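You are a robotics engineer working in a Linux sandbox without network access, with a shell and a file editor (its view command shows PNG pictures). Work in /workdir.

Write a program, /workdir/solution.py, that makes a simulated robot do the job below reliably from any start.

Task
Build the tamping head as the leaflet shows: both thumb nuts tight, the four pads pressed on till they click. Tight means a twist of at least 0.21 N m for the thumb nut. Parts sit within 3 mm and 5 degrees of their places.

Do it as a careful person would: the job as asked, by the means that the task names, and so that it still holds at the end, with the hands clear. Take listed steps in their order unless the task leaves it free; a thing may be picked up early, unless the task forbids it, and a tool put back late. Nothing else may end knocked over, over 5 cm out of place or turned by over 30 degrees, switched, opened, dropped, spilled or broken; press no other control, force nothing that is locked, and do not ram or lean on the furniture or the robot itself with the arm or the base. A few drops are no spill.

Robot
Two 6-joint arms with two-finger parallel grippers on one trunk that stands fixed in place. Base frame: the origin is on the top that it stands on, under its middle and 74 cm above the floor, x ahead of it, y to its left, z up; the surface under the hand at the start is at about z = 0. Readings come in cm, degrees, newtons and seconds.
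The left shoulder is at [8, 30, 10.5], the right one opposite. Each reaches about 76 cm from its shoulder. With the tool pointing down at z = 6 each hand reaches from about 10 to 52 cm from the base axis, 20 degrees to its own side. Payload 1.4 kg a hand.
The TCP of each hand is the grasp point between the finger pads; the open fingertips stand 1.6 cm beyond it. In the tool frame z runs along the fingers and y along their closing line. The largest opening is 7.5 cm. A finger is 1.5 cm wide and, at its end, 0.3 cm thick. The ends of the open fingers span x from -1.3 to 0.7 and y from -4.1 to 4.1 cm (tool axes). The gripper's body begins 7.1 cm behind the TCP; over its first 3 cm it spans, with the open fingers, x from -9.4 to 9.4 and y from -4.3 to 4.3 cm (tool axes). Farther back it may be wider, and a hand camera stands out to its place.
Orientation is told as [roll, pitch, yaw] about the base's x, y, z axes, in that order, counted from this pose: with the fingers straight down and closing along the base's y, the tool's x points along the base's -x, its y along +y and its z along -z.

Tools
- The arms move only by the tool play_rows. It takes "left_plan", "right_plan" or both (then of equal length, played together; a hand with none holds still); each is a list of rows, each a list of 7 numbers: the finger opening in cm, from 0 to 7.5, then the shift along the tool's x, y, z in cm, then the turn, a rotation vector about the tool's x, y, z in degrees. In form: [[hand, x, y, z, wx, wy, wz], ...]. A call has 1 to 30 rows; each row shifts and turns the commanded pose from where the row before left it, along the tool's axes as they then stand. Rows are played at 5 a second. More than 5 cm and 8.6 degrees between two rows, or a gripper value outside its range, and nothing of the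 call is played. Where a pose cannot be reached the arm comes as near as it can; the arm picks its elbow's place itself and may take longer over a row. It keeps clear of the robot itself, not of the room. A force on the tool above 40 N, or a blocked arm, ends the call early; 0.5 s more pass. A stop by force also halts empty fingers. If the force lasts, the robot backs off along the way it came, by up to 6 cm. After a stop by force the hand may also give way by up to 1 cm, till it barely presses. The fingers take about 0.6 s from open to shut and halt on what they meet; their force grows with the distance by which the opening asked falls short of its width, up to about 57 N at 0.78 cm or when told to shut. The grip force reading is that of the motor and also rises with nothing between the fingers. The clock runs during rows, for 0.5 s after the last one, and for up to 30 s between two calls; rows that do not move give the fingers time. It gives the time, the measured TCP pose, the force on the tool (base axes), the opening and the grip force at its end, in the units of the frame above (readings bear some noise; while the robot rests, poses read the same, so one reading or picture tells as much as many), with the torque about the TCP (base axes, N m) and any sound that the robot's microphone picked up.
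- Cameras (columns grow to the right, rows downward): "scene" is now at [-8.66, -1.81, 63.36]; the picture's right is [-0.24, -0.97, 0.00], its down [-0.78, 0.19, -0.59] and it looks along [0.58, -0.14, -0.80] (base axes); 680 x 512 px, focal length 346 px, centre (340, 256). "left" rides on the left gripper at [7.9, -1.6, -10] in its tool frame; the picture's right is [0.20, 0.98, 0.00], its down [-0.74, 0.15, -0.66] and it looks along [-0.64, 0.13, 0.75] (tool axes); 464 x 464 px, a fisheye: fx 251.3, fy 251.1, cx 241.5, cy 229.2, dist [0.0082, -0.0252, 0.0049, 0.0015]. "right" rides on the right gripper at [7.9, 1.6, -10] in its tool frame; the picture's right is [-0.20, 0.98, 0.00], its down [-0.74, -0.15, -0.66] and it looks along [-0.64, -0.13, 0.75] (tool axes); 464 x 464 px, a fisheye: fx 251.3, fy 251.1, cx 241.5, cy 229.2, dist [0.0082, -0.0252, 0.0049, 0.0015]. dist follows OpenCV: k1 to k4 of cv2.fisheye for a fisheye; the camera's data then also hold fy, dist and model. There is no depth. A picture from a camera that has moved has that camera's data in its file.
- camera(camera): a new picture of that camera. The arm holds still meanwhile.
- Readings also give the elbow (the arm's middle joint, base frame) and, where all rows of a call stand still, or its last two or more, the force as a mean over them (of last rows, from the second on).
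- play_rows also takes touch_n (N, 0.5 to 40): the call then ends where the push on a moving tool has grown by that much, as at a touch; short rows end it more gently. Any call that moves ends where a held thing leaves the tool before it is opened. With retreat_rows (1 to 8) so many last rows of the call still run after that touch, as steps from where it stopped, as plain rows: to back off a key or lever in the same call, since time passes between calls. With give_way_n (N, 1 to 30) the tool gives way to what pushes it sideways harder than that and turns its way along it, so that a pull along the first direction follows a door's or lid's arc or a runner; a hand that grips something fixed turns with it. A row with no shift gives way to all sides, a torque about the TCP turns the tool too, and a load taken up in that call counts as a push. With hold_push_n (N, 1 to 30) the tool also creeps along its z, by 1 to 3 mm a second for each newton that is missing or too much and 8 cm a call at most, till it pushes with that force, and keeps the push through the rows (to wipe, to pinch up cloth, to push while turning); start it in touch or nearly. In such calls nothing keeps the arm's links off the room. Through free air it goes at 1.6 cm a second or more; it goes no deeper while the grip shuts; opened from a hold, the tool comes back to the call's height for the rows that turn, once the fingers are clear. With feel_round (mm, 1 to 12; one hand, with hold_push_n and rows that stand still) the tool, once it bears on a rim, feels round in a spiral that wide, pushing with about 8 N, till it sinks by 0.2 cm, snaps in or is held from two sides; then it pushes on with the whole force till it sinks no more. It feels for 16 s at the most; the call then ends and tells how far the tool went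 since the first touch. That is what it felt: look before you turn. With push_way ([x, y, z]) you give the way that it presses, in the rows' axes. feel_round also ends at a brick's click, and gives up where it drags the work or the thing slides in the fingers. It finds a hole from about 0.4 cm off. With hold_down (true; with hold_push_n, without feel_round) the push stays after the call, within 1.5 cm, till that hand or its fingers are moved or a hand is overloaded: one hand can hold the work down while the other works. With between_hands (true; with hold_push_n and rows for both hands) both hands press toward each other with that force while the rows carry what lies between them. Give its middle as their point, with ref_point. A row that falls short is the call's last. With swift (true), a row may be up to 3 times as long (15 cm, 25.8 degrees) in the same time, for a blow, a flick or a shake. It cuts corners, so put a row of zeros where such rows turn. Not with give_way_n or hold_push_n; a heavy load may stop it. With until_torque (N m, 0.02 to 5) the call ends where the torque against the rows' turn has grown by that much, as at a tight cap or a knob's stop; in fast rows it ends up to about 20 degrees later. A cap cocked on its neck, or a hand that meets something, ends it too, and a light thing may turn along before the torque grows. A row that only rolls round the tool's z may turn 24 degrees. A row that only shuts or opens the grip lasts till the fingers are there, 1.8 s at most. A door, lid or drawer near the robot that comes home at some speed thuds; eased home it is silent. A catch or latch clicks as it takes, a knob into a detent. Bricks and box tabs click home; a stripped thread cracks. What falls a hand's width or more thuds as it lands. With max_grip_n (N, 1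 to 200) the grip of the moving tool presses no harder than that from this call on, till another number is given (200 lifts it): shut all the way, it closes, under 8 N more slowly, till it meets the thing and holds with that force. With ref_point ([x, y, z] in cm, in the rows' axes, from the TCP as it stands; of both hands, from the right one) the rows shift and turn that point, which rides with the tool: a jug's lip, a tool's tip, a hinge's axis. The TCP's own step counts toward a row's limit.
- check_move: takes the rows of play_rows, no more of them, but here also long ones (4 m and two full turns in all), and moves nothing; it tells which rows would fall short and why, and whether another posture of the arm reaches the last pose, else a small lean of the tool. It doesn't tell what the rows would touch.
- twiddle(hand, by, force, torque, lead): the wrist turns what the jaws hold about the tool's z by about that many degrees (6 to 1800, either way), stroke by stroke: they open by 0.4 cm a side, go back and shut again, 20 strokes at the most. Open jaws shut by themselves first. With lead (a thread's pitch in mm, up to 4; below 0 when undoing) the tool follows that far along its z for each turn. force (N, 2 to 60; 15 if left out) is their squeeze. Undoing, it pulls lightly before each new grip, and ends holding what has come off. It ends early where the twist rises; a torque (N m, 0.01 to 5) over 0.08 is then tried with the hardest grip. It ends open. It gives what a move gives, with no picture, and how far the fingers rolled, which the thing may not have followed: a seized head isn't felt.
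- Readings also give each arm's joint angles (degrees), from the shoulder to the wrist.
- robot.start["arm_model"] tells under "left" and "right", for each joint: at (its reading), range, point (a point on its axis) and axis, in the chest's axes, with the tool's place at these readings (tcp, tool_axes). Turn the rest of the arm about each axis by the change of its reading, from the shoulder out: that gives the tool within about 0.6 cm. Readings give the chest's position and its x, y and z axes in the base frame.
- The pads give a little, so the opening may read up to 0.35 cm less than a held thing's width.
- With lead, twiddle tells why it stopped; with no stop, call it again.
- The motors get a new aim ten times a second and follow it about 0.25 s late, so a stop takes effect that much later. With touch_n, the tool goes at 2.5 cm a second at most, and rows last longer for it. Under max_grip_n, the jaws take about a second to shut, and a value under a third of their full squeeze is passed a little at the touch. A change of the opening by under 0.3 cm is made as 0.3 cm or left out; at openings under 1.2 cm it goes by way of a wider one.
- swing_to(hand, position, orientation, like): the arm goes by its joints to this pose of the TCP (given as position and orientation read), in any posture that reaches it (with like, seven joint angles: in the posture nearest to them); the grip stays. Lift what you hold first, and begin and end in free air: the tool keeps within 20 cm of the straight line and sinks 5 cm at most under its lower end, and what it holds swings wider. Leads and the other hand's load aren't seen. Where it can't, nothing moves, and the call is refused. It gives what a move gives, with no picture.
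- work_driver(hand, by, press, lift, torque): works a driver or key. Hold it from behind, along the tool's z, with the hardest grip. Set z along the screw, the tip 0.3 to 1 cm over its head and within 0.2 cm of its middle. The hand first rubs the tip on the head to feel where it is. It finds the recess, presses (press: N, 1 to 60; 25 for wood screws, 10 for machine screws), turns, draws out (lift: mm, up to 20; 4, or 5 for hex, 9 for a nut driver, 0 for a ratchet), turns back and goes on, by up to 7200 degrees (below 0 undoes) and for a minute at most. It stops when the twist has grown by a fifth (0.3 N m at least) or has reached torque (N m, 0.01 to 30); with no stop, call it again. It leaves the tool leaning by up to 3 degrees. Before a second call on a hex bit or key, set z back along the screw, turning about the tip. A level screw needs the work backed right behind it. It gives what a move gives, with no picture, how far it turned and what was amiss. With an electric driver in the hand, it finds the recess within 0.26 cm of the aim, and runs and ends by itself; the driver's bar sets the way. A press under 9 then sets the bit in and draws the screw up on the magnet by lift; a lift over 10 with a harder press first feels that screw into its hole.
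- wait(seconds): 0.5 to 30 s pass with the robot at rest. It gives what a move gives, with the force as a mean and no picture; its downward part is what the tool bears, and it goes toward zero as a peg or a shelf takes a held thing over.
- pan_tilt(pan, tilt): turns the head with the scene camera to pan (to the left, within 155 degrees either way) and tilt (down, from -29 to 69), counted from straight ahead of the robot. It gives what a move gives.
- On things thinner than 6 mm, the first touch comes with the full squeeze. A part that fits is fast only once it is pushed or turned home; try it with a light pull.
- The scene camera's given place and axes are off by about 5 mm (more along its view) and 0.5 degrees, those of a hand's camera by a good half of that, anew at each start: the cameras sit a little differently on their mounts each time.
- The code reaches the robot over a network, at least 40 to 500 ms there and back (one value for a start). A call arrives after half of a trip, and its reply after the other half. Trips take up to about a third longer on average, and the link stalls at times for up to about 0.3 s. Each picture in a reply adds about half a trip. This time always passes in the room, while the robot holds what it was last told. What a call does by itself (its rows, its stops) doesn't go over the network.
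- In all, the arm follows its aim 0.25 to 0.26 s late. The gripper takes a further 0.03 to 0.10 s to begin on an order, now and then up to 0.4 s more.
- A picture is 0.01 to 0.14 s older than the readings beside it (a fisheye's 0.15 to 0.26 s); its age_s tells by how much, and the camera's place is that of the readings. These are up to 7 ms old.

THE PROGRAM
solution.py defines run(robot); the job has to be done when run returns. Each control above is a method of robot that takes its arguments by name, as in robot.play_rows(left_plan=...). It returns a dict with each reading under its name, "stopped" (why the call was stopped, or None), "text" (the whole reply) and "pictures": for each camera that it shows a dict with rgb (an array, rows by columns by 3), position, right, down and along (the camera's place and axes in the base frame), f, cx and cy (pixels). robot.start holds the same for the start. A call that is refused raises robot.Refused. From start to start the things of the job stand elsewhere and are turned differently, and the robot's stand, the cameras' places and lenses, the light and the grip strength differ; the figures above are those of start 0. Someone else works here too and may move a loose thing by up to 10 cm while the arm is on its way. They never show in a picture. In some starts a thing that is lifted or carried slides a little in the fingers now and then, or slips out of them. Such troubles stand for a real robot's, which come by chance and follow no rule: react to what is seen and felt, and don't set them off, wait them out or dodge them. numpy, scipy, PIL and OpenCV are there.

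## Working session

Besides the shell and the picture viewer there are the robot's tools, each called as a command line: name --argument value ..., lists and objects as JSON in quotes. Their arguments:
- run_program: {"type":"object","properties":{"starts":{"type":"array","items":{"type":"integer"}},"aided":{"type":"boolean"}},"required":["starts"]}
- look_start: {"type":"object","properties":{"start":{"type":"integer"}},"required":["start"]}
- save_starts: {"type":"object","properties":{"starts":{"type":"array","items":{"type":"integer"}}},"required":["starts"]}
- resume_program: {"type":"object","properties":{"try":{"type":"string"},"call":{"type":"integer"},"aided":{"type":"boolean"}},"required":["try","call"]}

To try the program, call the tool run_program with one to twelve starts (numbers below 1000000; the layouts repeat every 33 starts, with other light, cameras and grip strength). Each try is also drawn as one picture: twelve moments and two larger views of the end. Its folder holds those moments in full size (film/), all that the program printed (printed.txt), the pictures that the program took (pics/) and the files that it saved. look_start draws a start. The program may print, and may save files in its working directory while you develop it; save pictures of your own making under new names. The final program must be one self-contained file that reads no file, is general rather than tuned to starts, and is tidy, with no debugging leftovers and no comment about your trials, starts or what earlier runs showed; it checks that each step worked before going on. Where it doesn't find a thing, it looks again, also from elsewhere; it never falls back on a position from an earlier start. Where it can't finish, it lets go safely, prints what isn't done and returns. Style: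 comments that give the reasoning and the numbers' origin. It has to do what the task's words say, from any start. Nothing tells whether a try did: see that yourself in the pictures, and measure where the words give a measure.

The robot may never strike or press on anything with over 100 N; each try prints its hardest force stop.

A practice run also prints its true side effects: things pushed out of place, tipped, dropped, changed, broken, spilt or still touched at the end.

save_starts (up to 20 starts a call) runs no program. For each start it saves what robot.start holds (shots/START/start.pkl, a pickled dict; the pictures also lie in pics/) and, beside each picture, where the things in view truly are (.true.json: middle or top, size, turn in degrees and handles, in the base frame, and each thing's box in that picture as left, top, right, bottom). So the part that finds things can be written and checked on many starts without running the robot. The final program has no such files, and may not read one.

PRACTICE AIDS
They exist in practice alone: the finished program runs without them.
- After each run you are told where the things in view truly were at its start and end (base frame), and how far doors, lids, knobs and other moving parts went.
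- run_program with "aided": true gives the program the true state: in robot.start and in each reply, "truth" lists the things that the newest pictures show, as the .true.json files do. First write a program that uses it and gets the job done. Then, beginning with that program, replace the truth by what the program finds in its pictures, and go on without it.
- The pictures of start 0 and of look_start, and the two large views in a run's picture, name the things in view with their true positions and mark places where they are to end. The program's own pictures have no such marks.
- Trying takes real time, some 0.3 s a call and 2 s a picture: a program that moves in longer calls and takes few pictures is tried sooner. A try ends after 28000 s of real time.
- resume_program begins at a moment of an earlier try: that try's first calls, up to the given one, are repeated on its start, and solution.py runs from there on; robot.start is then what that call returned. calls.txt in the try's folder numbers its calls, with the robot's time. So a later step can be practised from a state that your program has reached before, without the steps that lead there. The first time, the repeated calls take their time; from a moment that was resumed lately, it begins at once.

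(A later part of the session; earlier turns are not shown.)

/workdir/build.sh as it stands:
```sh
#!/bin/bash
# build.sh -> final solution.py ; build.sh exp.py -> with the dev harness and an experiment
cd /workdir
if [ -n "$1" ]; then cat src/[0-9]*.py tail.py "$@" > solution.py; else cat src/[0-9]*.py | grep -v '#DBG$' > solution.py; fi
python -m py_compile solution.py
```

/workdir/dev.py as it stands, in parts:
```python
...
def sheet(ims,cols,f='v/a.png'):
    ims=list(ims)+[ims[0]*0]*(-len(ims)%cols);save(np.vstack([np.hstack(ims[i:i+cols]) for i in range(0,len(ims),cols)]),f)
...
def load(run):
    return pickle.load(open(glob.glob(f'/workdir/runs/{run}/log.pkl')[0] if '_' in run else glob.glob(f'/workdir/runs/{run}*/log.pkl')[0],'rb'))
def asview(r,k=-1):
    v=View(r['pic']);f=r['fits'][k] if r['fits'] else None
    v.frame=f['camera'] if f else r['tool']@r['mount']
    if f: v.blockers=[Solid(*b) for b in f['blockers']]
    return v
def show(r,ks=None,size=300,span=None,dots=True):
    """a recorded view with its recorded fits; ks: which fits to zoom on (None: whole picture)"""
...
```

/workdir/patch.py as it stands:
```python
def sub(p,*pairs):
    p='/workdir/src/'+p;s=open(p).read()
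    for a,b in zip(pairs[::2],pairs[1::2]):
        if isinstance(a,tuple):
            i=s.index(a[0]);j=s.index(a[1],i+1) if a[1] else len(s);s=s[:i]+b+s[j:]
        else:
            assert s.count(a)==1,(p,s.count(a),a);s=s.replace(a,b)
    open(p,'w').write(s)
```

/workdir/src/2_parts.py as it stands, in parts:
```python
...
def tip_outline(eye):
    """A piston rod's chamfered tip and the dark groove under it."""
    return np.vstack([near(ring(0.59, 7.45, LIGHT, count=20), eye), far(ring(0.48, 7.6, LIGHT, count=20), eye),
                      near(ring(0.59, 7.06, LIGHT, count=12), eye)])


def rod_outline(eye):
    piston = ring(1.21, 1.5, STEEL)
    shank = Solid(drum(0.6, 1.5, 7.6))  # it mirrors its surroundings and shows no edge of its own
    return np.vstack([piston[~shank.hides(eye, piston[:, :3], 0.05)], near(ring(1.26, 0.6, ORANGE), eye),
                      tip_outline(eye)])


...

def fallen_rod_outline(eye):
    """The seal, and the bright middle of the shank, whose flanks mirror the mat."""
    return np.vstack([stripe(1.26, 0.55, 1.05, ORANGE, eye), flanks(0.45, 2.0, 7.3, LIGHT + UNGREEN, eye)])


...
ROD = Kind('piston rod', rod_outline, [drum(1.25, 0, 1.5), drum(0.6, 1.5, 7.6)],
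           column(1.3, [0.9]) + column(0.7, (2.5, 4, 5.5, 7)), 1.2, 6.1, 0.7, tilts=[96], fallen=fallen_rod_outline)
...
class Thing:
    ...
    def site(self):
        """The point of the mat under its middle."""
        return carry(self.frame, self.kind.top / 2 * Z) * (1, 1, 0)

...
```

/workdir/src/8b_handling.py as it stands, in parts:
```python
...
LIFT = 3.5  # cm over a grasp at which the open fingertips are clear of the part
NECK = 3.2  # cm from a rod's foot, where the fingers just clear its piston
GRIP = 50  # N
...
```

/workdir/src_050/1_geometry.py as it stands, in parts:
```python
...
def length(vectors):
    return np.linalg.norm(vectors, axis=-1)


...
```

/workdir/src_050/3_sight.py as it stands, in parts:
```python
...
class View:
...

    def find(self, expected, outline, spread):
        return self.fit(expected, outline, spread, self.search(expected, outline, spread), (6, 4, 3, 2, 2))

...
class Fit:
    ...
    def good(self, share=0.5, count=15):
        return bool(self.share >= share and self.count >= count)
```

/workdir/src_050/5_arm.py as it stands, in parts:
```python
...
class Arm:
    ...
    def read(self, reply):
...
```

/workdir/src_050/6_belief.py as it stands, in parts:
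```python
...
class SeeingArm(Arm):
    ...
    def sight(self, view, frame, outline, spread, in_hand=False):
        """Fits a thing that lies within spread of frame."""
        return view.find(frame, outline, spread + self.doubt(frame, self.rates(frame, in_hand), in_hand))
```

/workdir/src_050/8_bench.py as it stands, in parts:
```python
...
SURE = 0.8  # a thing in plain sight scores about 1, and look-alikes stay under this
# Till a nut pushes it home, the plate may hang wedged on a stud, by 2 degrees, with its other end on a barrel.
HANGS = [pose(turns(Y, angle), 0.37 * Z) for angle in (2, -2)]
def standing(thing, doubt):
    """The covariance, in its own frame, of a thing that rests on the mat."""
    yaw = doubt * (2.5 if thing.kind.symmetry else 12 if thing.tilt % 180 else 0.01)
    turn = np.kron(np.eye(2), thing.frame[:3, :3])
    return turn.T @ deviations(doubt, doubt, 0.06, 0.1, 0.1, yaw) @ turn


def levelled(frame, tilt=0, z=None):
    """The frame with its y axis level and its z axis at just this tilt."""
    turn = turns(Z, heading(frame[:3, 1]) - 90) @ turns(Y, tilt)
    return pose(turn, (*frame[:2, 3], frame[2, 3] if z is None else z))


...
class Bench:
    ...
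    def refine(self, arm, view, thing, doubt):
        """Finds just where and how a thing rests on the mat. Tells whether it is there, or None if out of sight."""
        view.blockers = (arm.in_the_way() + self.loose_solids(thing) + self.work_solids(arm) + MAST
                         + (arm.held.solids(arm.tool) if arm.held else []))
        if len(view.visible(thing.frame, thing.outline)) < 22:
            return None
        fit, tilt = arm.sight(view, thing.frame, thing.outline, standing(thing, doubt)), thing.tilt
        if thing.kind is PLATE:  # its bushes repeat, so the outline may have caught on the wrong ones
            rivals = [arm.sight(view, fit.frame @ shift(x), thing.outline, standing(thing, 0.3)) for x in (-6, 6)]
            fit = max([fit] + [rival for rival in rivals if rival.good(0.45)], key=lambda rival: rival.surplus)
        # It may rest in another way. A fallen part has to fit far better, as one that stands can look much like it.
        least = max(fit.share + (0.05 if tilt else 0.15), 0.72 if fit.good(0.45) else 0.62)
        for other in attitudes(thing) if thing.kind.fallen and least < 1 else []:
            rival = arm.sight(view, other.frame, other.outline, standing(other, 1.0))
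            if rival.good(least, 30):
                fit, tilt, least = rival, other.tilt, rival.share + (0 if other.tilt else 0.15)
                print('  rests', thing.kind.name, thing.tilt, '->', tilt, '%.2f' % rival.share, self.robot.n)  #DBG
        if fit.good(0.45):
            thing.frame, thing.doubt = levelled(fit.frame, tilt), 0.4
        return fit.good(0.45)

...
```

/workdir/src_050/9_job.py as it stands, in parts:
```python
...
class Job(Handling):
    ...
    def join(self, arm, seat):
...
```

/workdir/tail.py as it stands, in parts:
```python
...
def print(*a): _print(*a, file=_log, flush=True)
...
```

```bash
cd /workdir && cat > q.py <<'EOF'
exec(open('dev.py').read())
for run,n in (('052_start353',128),('052_start353',127),('052_start223',63),('052_start223',62)):
    c=[c for c in load(run)['calls'] if c[0]==n][0]; print(n,c[1],[l for l in c[3]['text'].split('\n') if not l.startswith(('left_','right_','chest','head','time')) and 'allow a' not in l])
for s in (221,320,353,223,220):
    L=load('052_start%d'%s); print('==',s); out=[]
    for r in L['views']:
        ks=[k for k,f in enumerate(r['fits']) if f['name']=='fallen_rod_outline' and (k==0 or r['fits'][k-1]['name'] not in('rod_outline','fallen_rod_outline'))]
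        if not ks: continue
        t=L['truth'].get(r['n']); t=t if isinstance(t,list) else t['things']
        T=[x for x in t if x['name']=='piston rod' and x['centre'][2]<3]
        f=r['fits'][ks[0]]; v=asview(r,ks[0])
        if not T or length(Thing(ROD,f['expected']).site[:2]-T[0]['centre'][:2])>4: continue
        row='%d:'%r['n']
        for tilt in (96,76):
            fit=v.find(levelled(f['expected'],tilt),fallen_rod_outline,f['spread'])
            row+=' %.2f/%d/%.1f'%(fit.share,fit.count,length(Thing(ROD,fit.frame).site[:2]-T[0]['centre'][:2]))
        out.append(row); tt=T[0].get('tilt')
    print(tt,' | '.join(out[:22]))
EOF
python q.py; sed -n '/^def fallen_rod_outline/,/^def /p' src/2_parts.py; sed -n '/^class Fit/,/^class View/p' src/3_sight.py
```

```text
128 play_rows ['stopped in row 9 (left hand): the held thing left the tool; the commanded pose is now the measured one']
127 play_rows []
63 play_rows ['stopped in row 6 (right hand): the held thing left the tool; the commanded pose is now the measured one']
62 camera ['taken']
== 221
96 164: 0.84/31/0.4 0.82/28/0.2 | 169: 0.57/26/0.4 0.41/26/0.3 | 172: 0.53/24/0.8 0.62/37/0.4 | 174: 0.45/17/0.4 0.48/28/0.5 | 177: 0.55/26/0.7 0.37/23/0.3 | 182: 0.54/26/1.0 0.67/43/0.6 | 185: 0.44/21/0.5 0.61/35/0.6 | 188: 0.52/25/0.9 0.69/44/0.5 | 190: 0.63/31/1.1 0.72/46/0.7 | 193: 0.48/22/1.0 0.62/36/0.3 | 195: 0.42/18/1.2 0.56/35/0.6 | 198: 0.54/26/0.9 0.72/46/0.6 | 200: 0.46/22/0.7 0.70/45/0.7 | 203: 0.38/16/0.9 0.71/44/0.6 | 206: 0.60/29/1.2 0.67/43/0.7 | 209: 0.61/28/0.4 0.58/37/0.4 | 212: 0.55/23/0.4 0.39/24/0.6 | 214: 0.37/16/0.5 0.34/20/0.2 | 217: 0.55/26/0.4 0.52/32/0.4 | 222: 0.51/23/0.8 0.55/35/0.6 | 225: 0.69/22/0.2 0.48/26/0.7 | 227: 0.17/6/1.2 0.21/12/0.6
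== 320
73 166: 0.58/29/0.4 0.42/26/0.4 | 169: 0.52/22/0.5 0.65/37/0.7 | 171: 0.40/17/0.3 0.55/31/0.0 | 174: 0.57/29/0.5 0.44/27/0.1 | 176: 0.55/27/0.5 0.56/35/0.3 | 179: 0.57/24/0.3 0.52/31/0.4 | 181: 0.35/13/0.5 0.28/14/0.1 | 184: 0.59/29/0.4 0.56/35/0.3 | 188: 0.55/27/1.1 0.67/43/0.7 | 191: 0.54/27/0.9 0.65/35/0.7 | 195: 0.30/14/0.6 0.60/37/0.5 | 198: 0.58/29/0.9 0.66/42/0.6 | 200: 0.52/27/0.8 0.62/40/0.6 | 203: 0.49/22/0.7 0.76/35/0.5 | 205: 0.20/10/0.6 0.39/24/0.6 | 208: 0.60/31/1.0 0.64/41/0.7 | 213: 0.54/26/0.1 0.55/35/0.5 | 216: 0.47/20/0.3 0.64/37/0.3 | 218: 0.51/21/0.2 0.55/31/0.2 | 236: 0.58/29/0.4 0.48/31/0.5 | 239: 0.57/26/0.7 0.60/32/0.4 | 241: 0.52/25/0.9 0.61/34/0.5
== 353
96 246: 0.79/34/0.6 0.88/36/0.1 | 251: 0.54/26/0.5 0.47/30/0.7 | 254: 0.49/24/0.6 0.52/31/0.4 | 256: 0.46/21/0.7 0.34/20/0.4 | 268: 0.58/28/0.5 0.59/38/0.5 | 271: 0.55/24/0.3 0.47/28/0.5 | 273: 0.54/22/0.3 0.45/26/0.0 | 278: 0.17/2/0.1 0.56/18/0.2 | 294: 0.97/62/0.1 0.73/47/0.4 | 297: 0.89/57/0.4 0.56/36/0.2 | 299: 0.77/48/0.4 0.50/31/0.2 | 308: 1.00/64/0.3 0.73/47/0.3 | 311: 0.89/57/0.4 0.55/35/0.3 | 313: 0.89/55/0.4 0.52/32/0.3 | 319: 0.68/41/0.4 0.34/22/0.3 | 326: 0.89/59/0.6 0.78/50/0.3 | 329: 1.00/64/0.4 0.84/54/0.2 | 332: 0.87/54/0.5 0.63/39/0.2 | 335: 0.94/58/0.6 0.40/25/0.2 | 340: 0.68/38/0.5 0.34/21/0.3
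== 223
96 
== 220
74 155: 0.82/45/0.3 0.73/44/0.1 | 160: 0.83/49/0.2 0.77/43/0.1 | 165: 0.48/25/1.0 0.35/22/0.6 | 168: 0.37/17/0.5 0.21/12/0.5 | 171: 0.37/20/1.5 0.45/28/0.8 | 197: 0.72/26/0.2 0.55/28/0.1 | 202: 0.53/28/0.3 0.59/38/0.1 | 205: 0.43/23/0.1 0.56/35/0.1 | 208: 0.47/25/0.2 0.59/38/0.2 | 210: 0.51/27/0.1 0.58/36/0.1 | 213: 0.41/21/0.1 0.55/34/0.1 | 216: 0.49/25/0.3 0.61/39/0.1 | 218: 0.45/24/0.2 0.58/37/0.1 | 221: 0.32/15/0.5 0.52/32/0.1 | 224: 0.42/22/0.5 0.58/37/0.1 | 249: 0.00/0/1.8 0.86/25/0.1
def fallen_rod_outline(eye):
    """The seal, and the bright middle of the shank, whose flanks mirror the mat."""
    return np.vstack([stripe(1.26, 0.55, 1.05, ORANGE, eye), flanks(0.45, 2.0, 7.3, LIGHT + UNGREEN, eye)])


def fallen_nut_outline(eye):
class Fit:
    """A fitted pose, its covariance, and how many (and what share) of the samples met an edge."""

    def __init__(self, frame, covariance, met):
        self.frame, self.covariance, self.count = frame, covariance, sum(met)
        self.share = self.count / max(len(met), 1)
        self.surplus = 2 * self.count - len(met)  # over the samples that met none

    def good(self, share=0.5, count=15):
        return bool(self.share >= share and self.count >= count)
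```

```bash
cd /workdir && python - <<'EOF'
from patch import sub
sub('8_bench.py',
"""        # It may rest in another way. A fallen""",
"""        if thing.kind is ROD and tilt and not fit.good(0.6):
            propped = arm.sight(view, levelled(thing.frame, PROPPED), thing.outline, standing(thing, doubt))
            fit = max(fit, propped, key=lambda rival: rival.share)
        # It may rest in another way. A fallen""",
"# Till a nut pushes it home", "PROPPED = 76  # the tilt of a rod that has fallen with its tip onto the manifold's deck\n# Till a nut pushes it home")
EOF
cat > q.py <<'EOF'
exec(open('dev.py').read())
L=load('052_start320')
for c in L['calls']:
    if c[0] in (224,225,243,244):
        s='left' if c[2].get('left_plan') else 'right'; print(c[0],s,c[3][s+'_position'],c[3][s+'_orientation'],c[3][s+'_finger_gap'])
ims=[show(r,None,400,dots=False) for r in L['views'] if 218<=r['n']<=226 or 241<=r['n']<=245][:4]
F=sorted(glob.glob('runs/050_start218/pics/*.png')); print(' '.join(f.split('/')[-1][:5] for f in F[:110]))
sheet(ims,4)
EOF
python q.py
```

```text
224 left [39.92, 7.06, 1.8] [0.1, -5.1, -52.8] 2.67
225 left [39.93, 7.06, 1.82] [0.2, -5.2, -52.8] 2.24
243 right [40.05, 7.09, 1.97] [2.5, -15.0, -45.6] 2.7
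244 right [40.06, 7.06, 2.13] [2.6, -15.0, -45.7] 2.3
000_l 000_r 000_s 008_s 011_s 014_s 020_l 023_l 028_l 032_l 035_l 038_l 040_l 046_r 050_r 053_r 056_r 060_r 062_r 065_r 069_r 072_r 087_l 091_l 094_l 100_l 1018_ 1021_ 1023_ 1027_ 1030_ 1032_ 1041_ 1043_ 1046_ 1049_ 1052_ 1057_ 1059_ 105_l 1068_ 1071_ 1074_ 1076_ 107_l 1084_ 1088_ 1090_ 1100_ 1102_ 1105_ 1107_ 1110_ 1114_ 1117_ 1133_ 139_l 142_l 145_l 147_l 150_l 154_l 156_l 161_l 165_l 168_l 170_l 177_l 181_l 184_l 238_l 247_l 291_l 293_l 350_l 353_l 402_l 404_l 411_l 415_l 418_l 421_l 427_l 431_l 433_l 440_l 442_l 445_l 447_l 454_l 457_l 459_l 471_r 474_r 477_r 481_r 484_r 486_r 496_r 499_r 501_r 504_r 508_r 510_r 546_r 551_l 554_l 556_l 559_l 563_l
```

View /workdir/v/a.png

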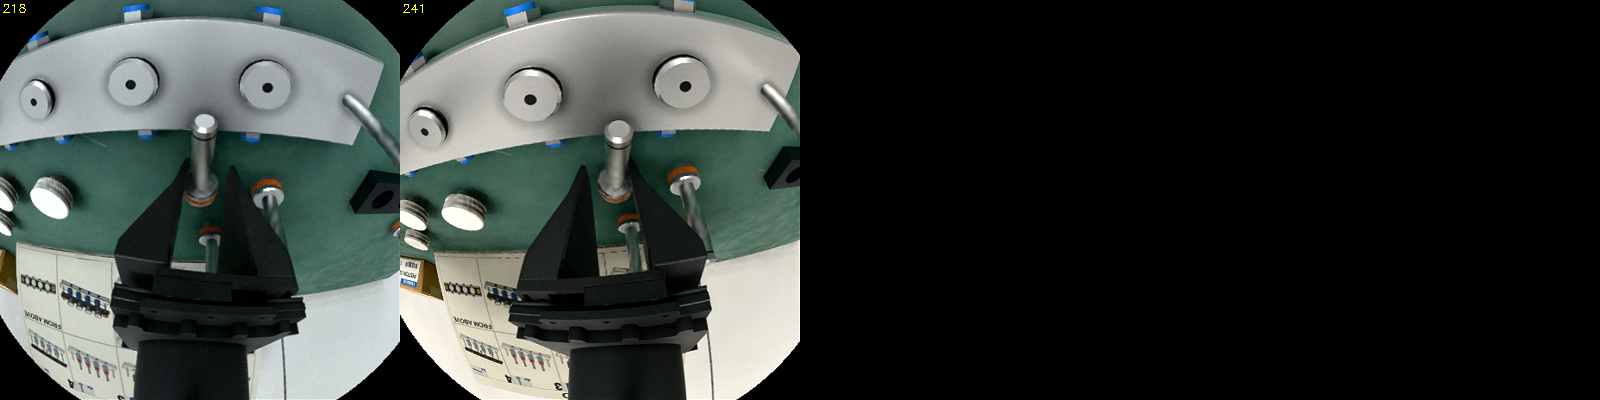

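```bash
cd /workdir && python - <<'EOF'
from patch import sub
sub('8b_handling.py', "NECK = 3.2  # cm from a rod's foot, where the fingers just clear its piston", "NECK = 4.3  # cm from a fallen rod's foot, where the cranked fingers just clear its piston")
import cv2,numpy as np
ims=[]
for n in (156,161,168,170,177,181,184,238,247,293,353,404):
    im=cv2.imread('runs/050_start218/pics/%03d_left.png'%n); cv2.putText(im,str(n),(5,20),0,.7,(0,255,255),2); ims.append(im)
cv2.imwrite('v/a.png',np.vstack([np.hstack(ims[i:i+4]) for i in (0,4,8)]))
EOF
```

```text
(no output)
```

View /workdir/v/a.png

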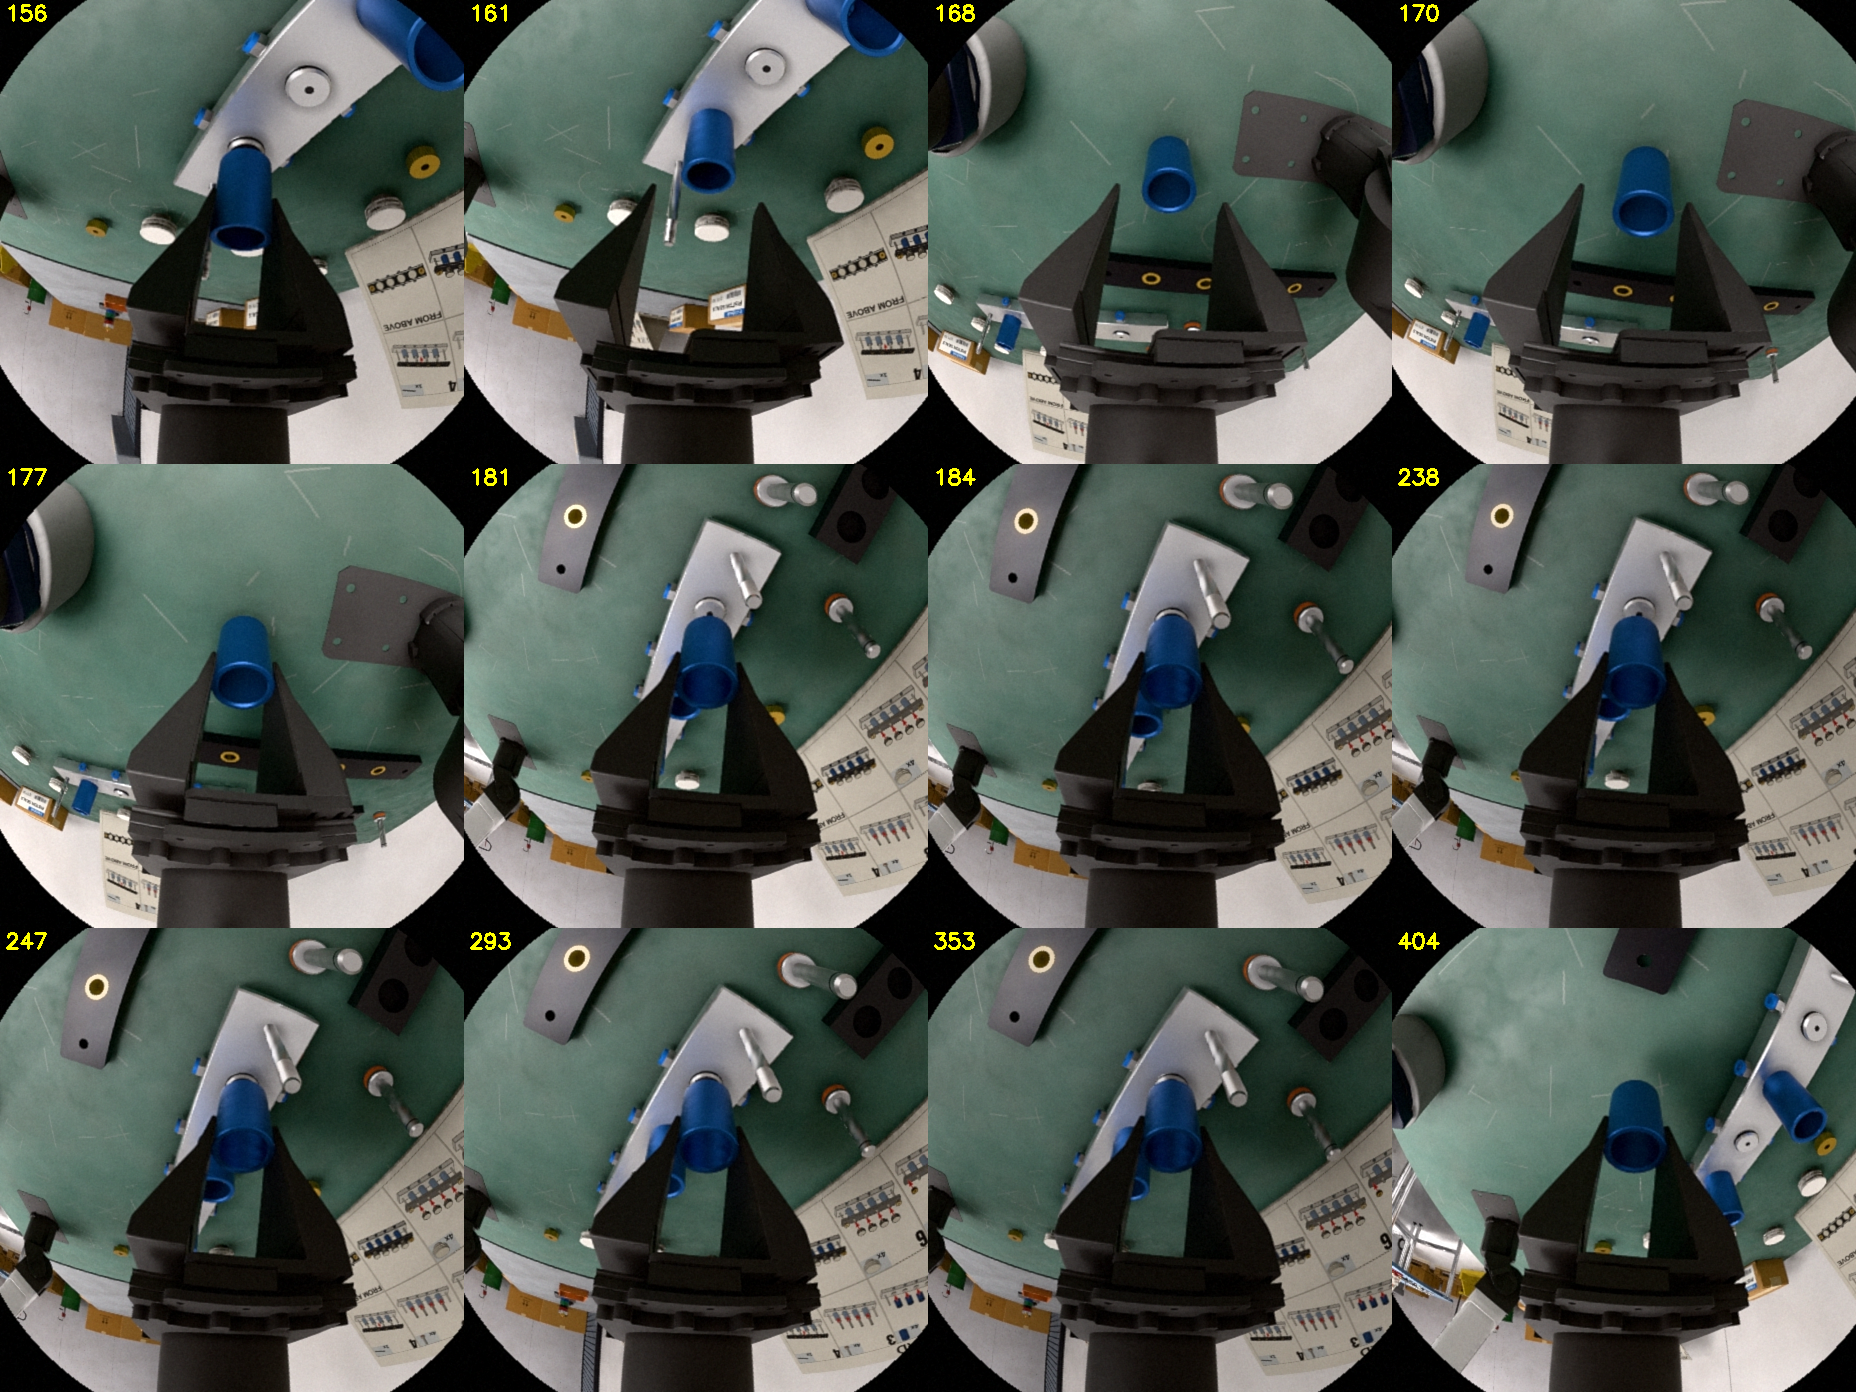

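```bash
cd /workdir && ./build.sh && python lint.py && cp solution.py final_053.py && rm -rf src_053 && cp -r src src_053; awk 'length>120' solution.py | wc -l
```

```text
once: []
unused in manifold_outline {'eye'}
unused in leaflet_outline {'eye'}
undefined: set()
2434 lines
0
```

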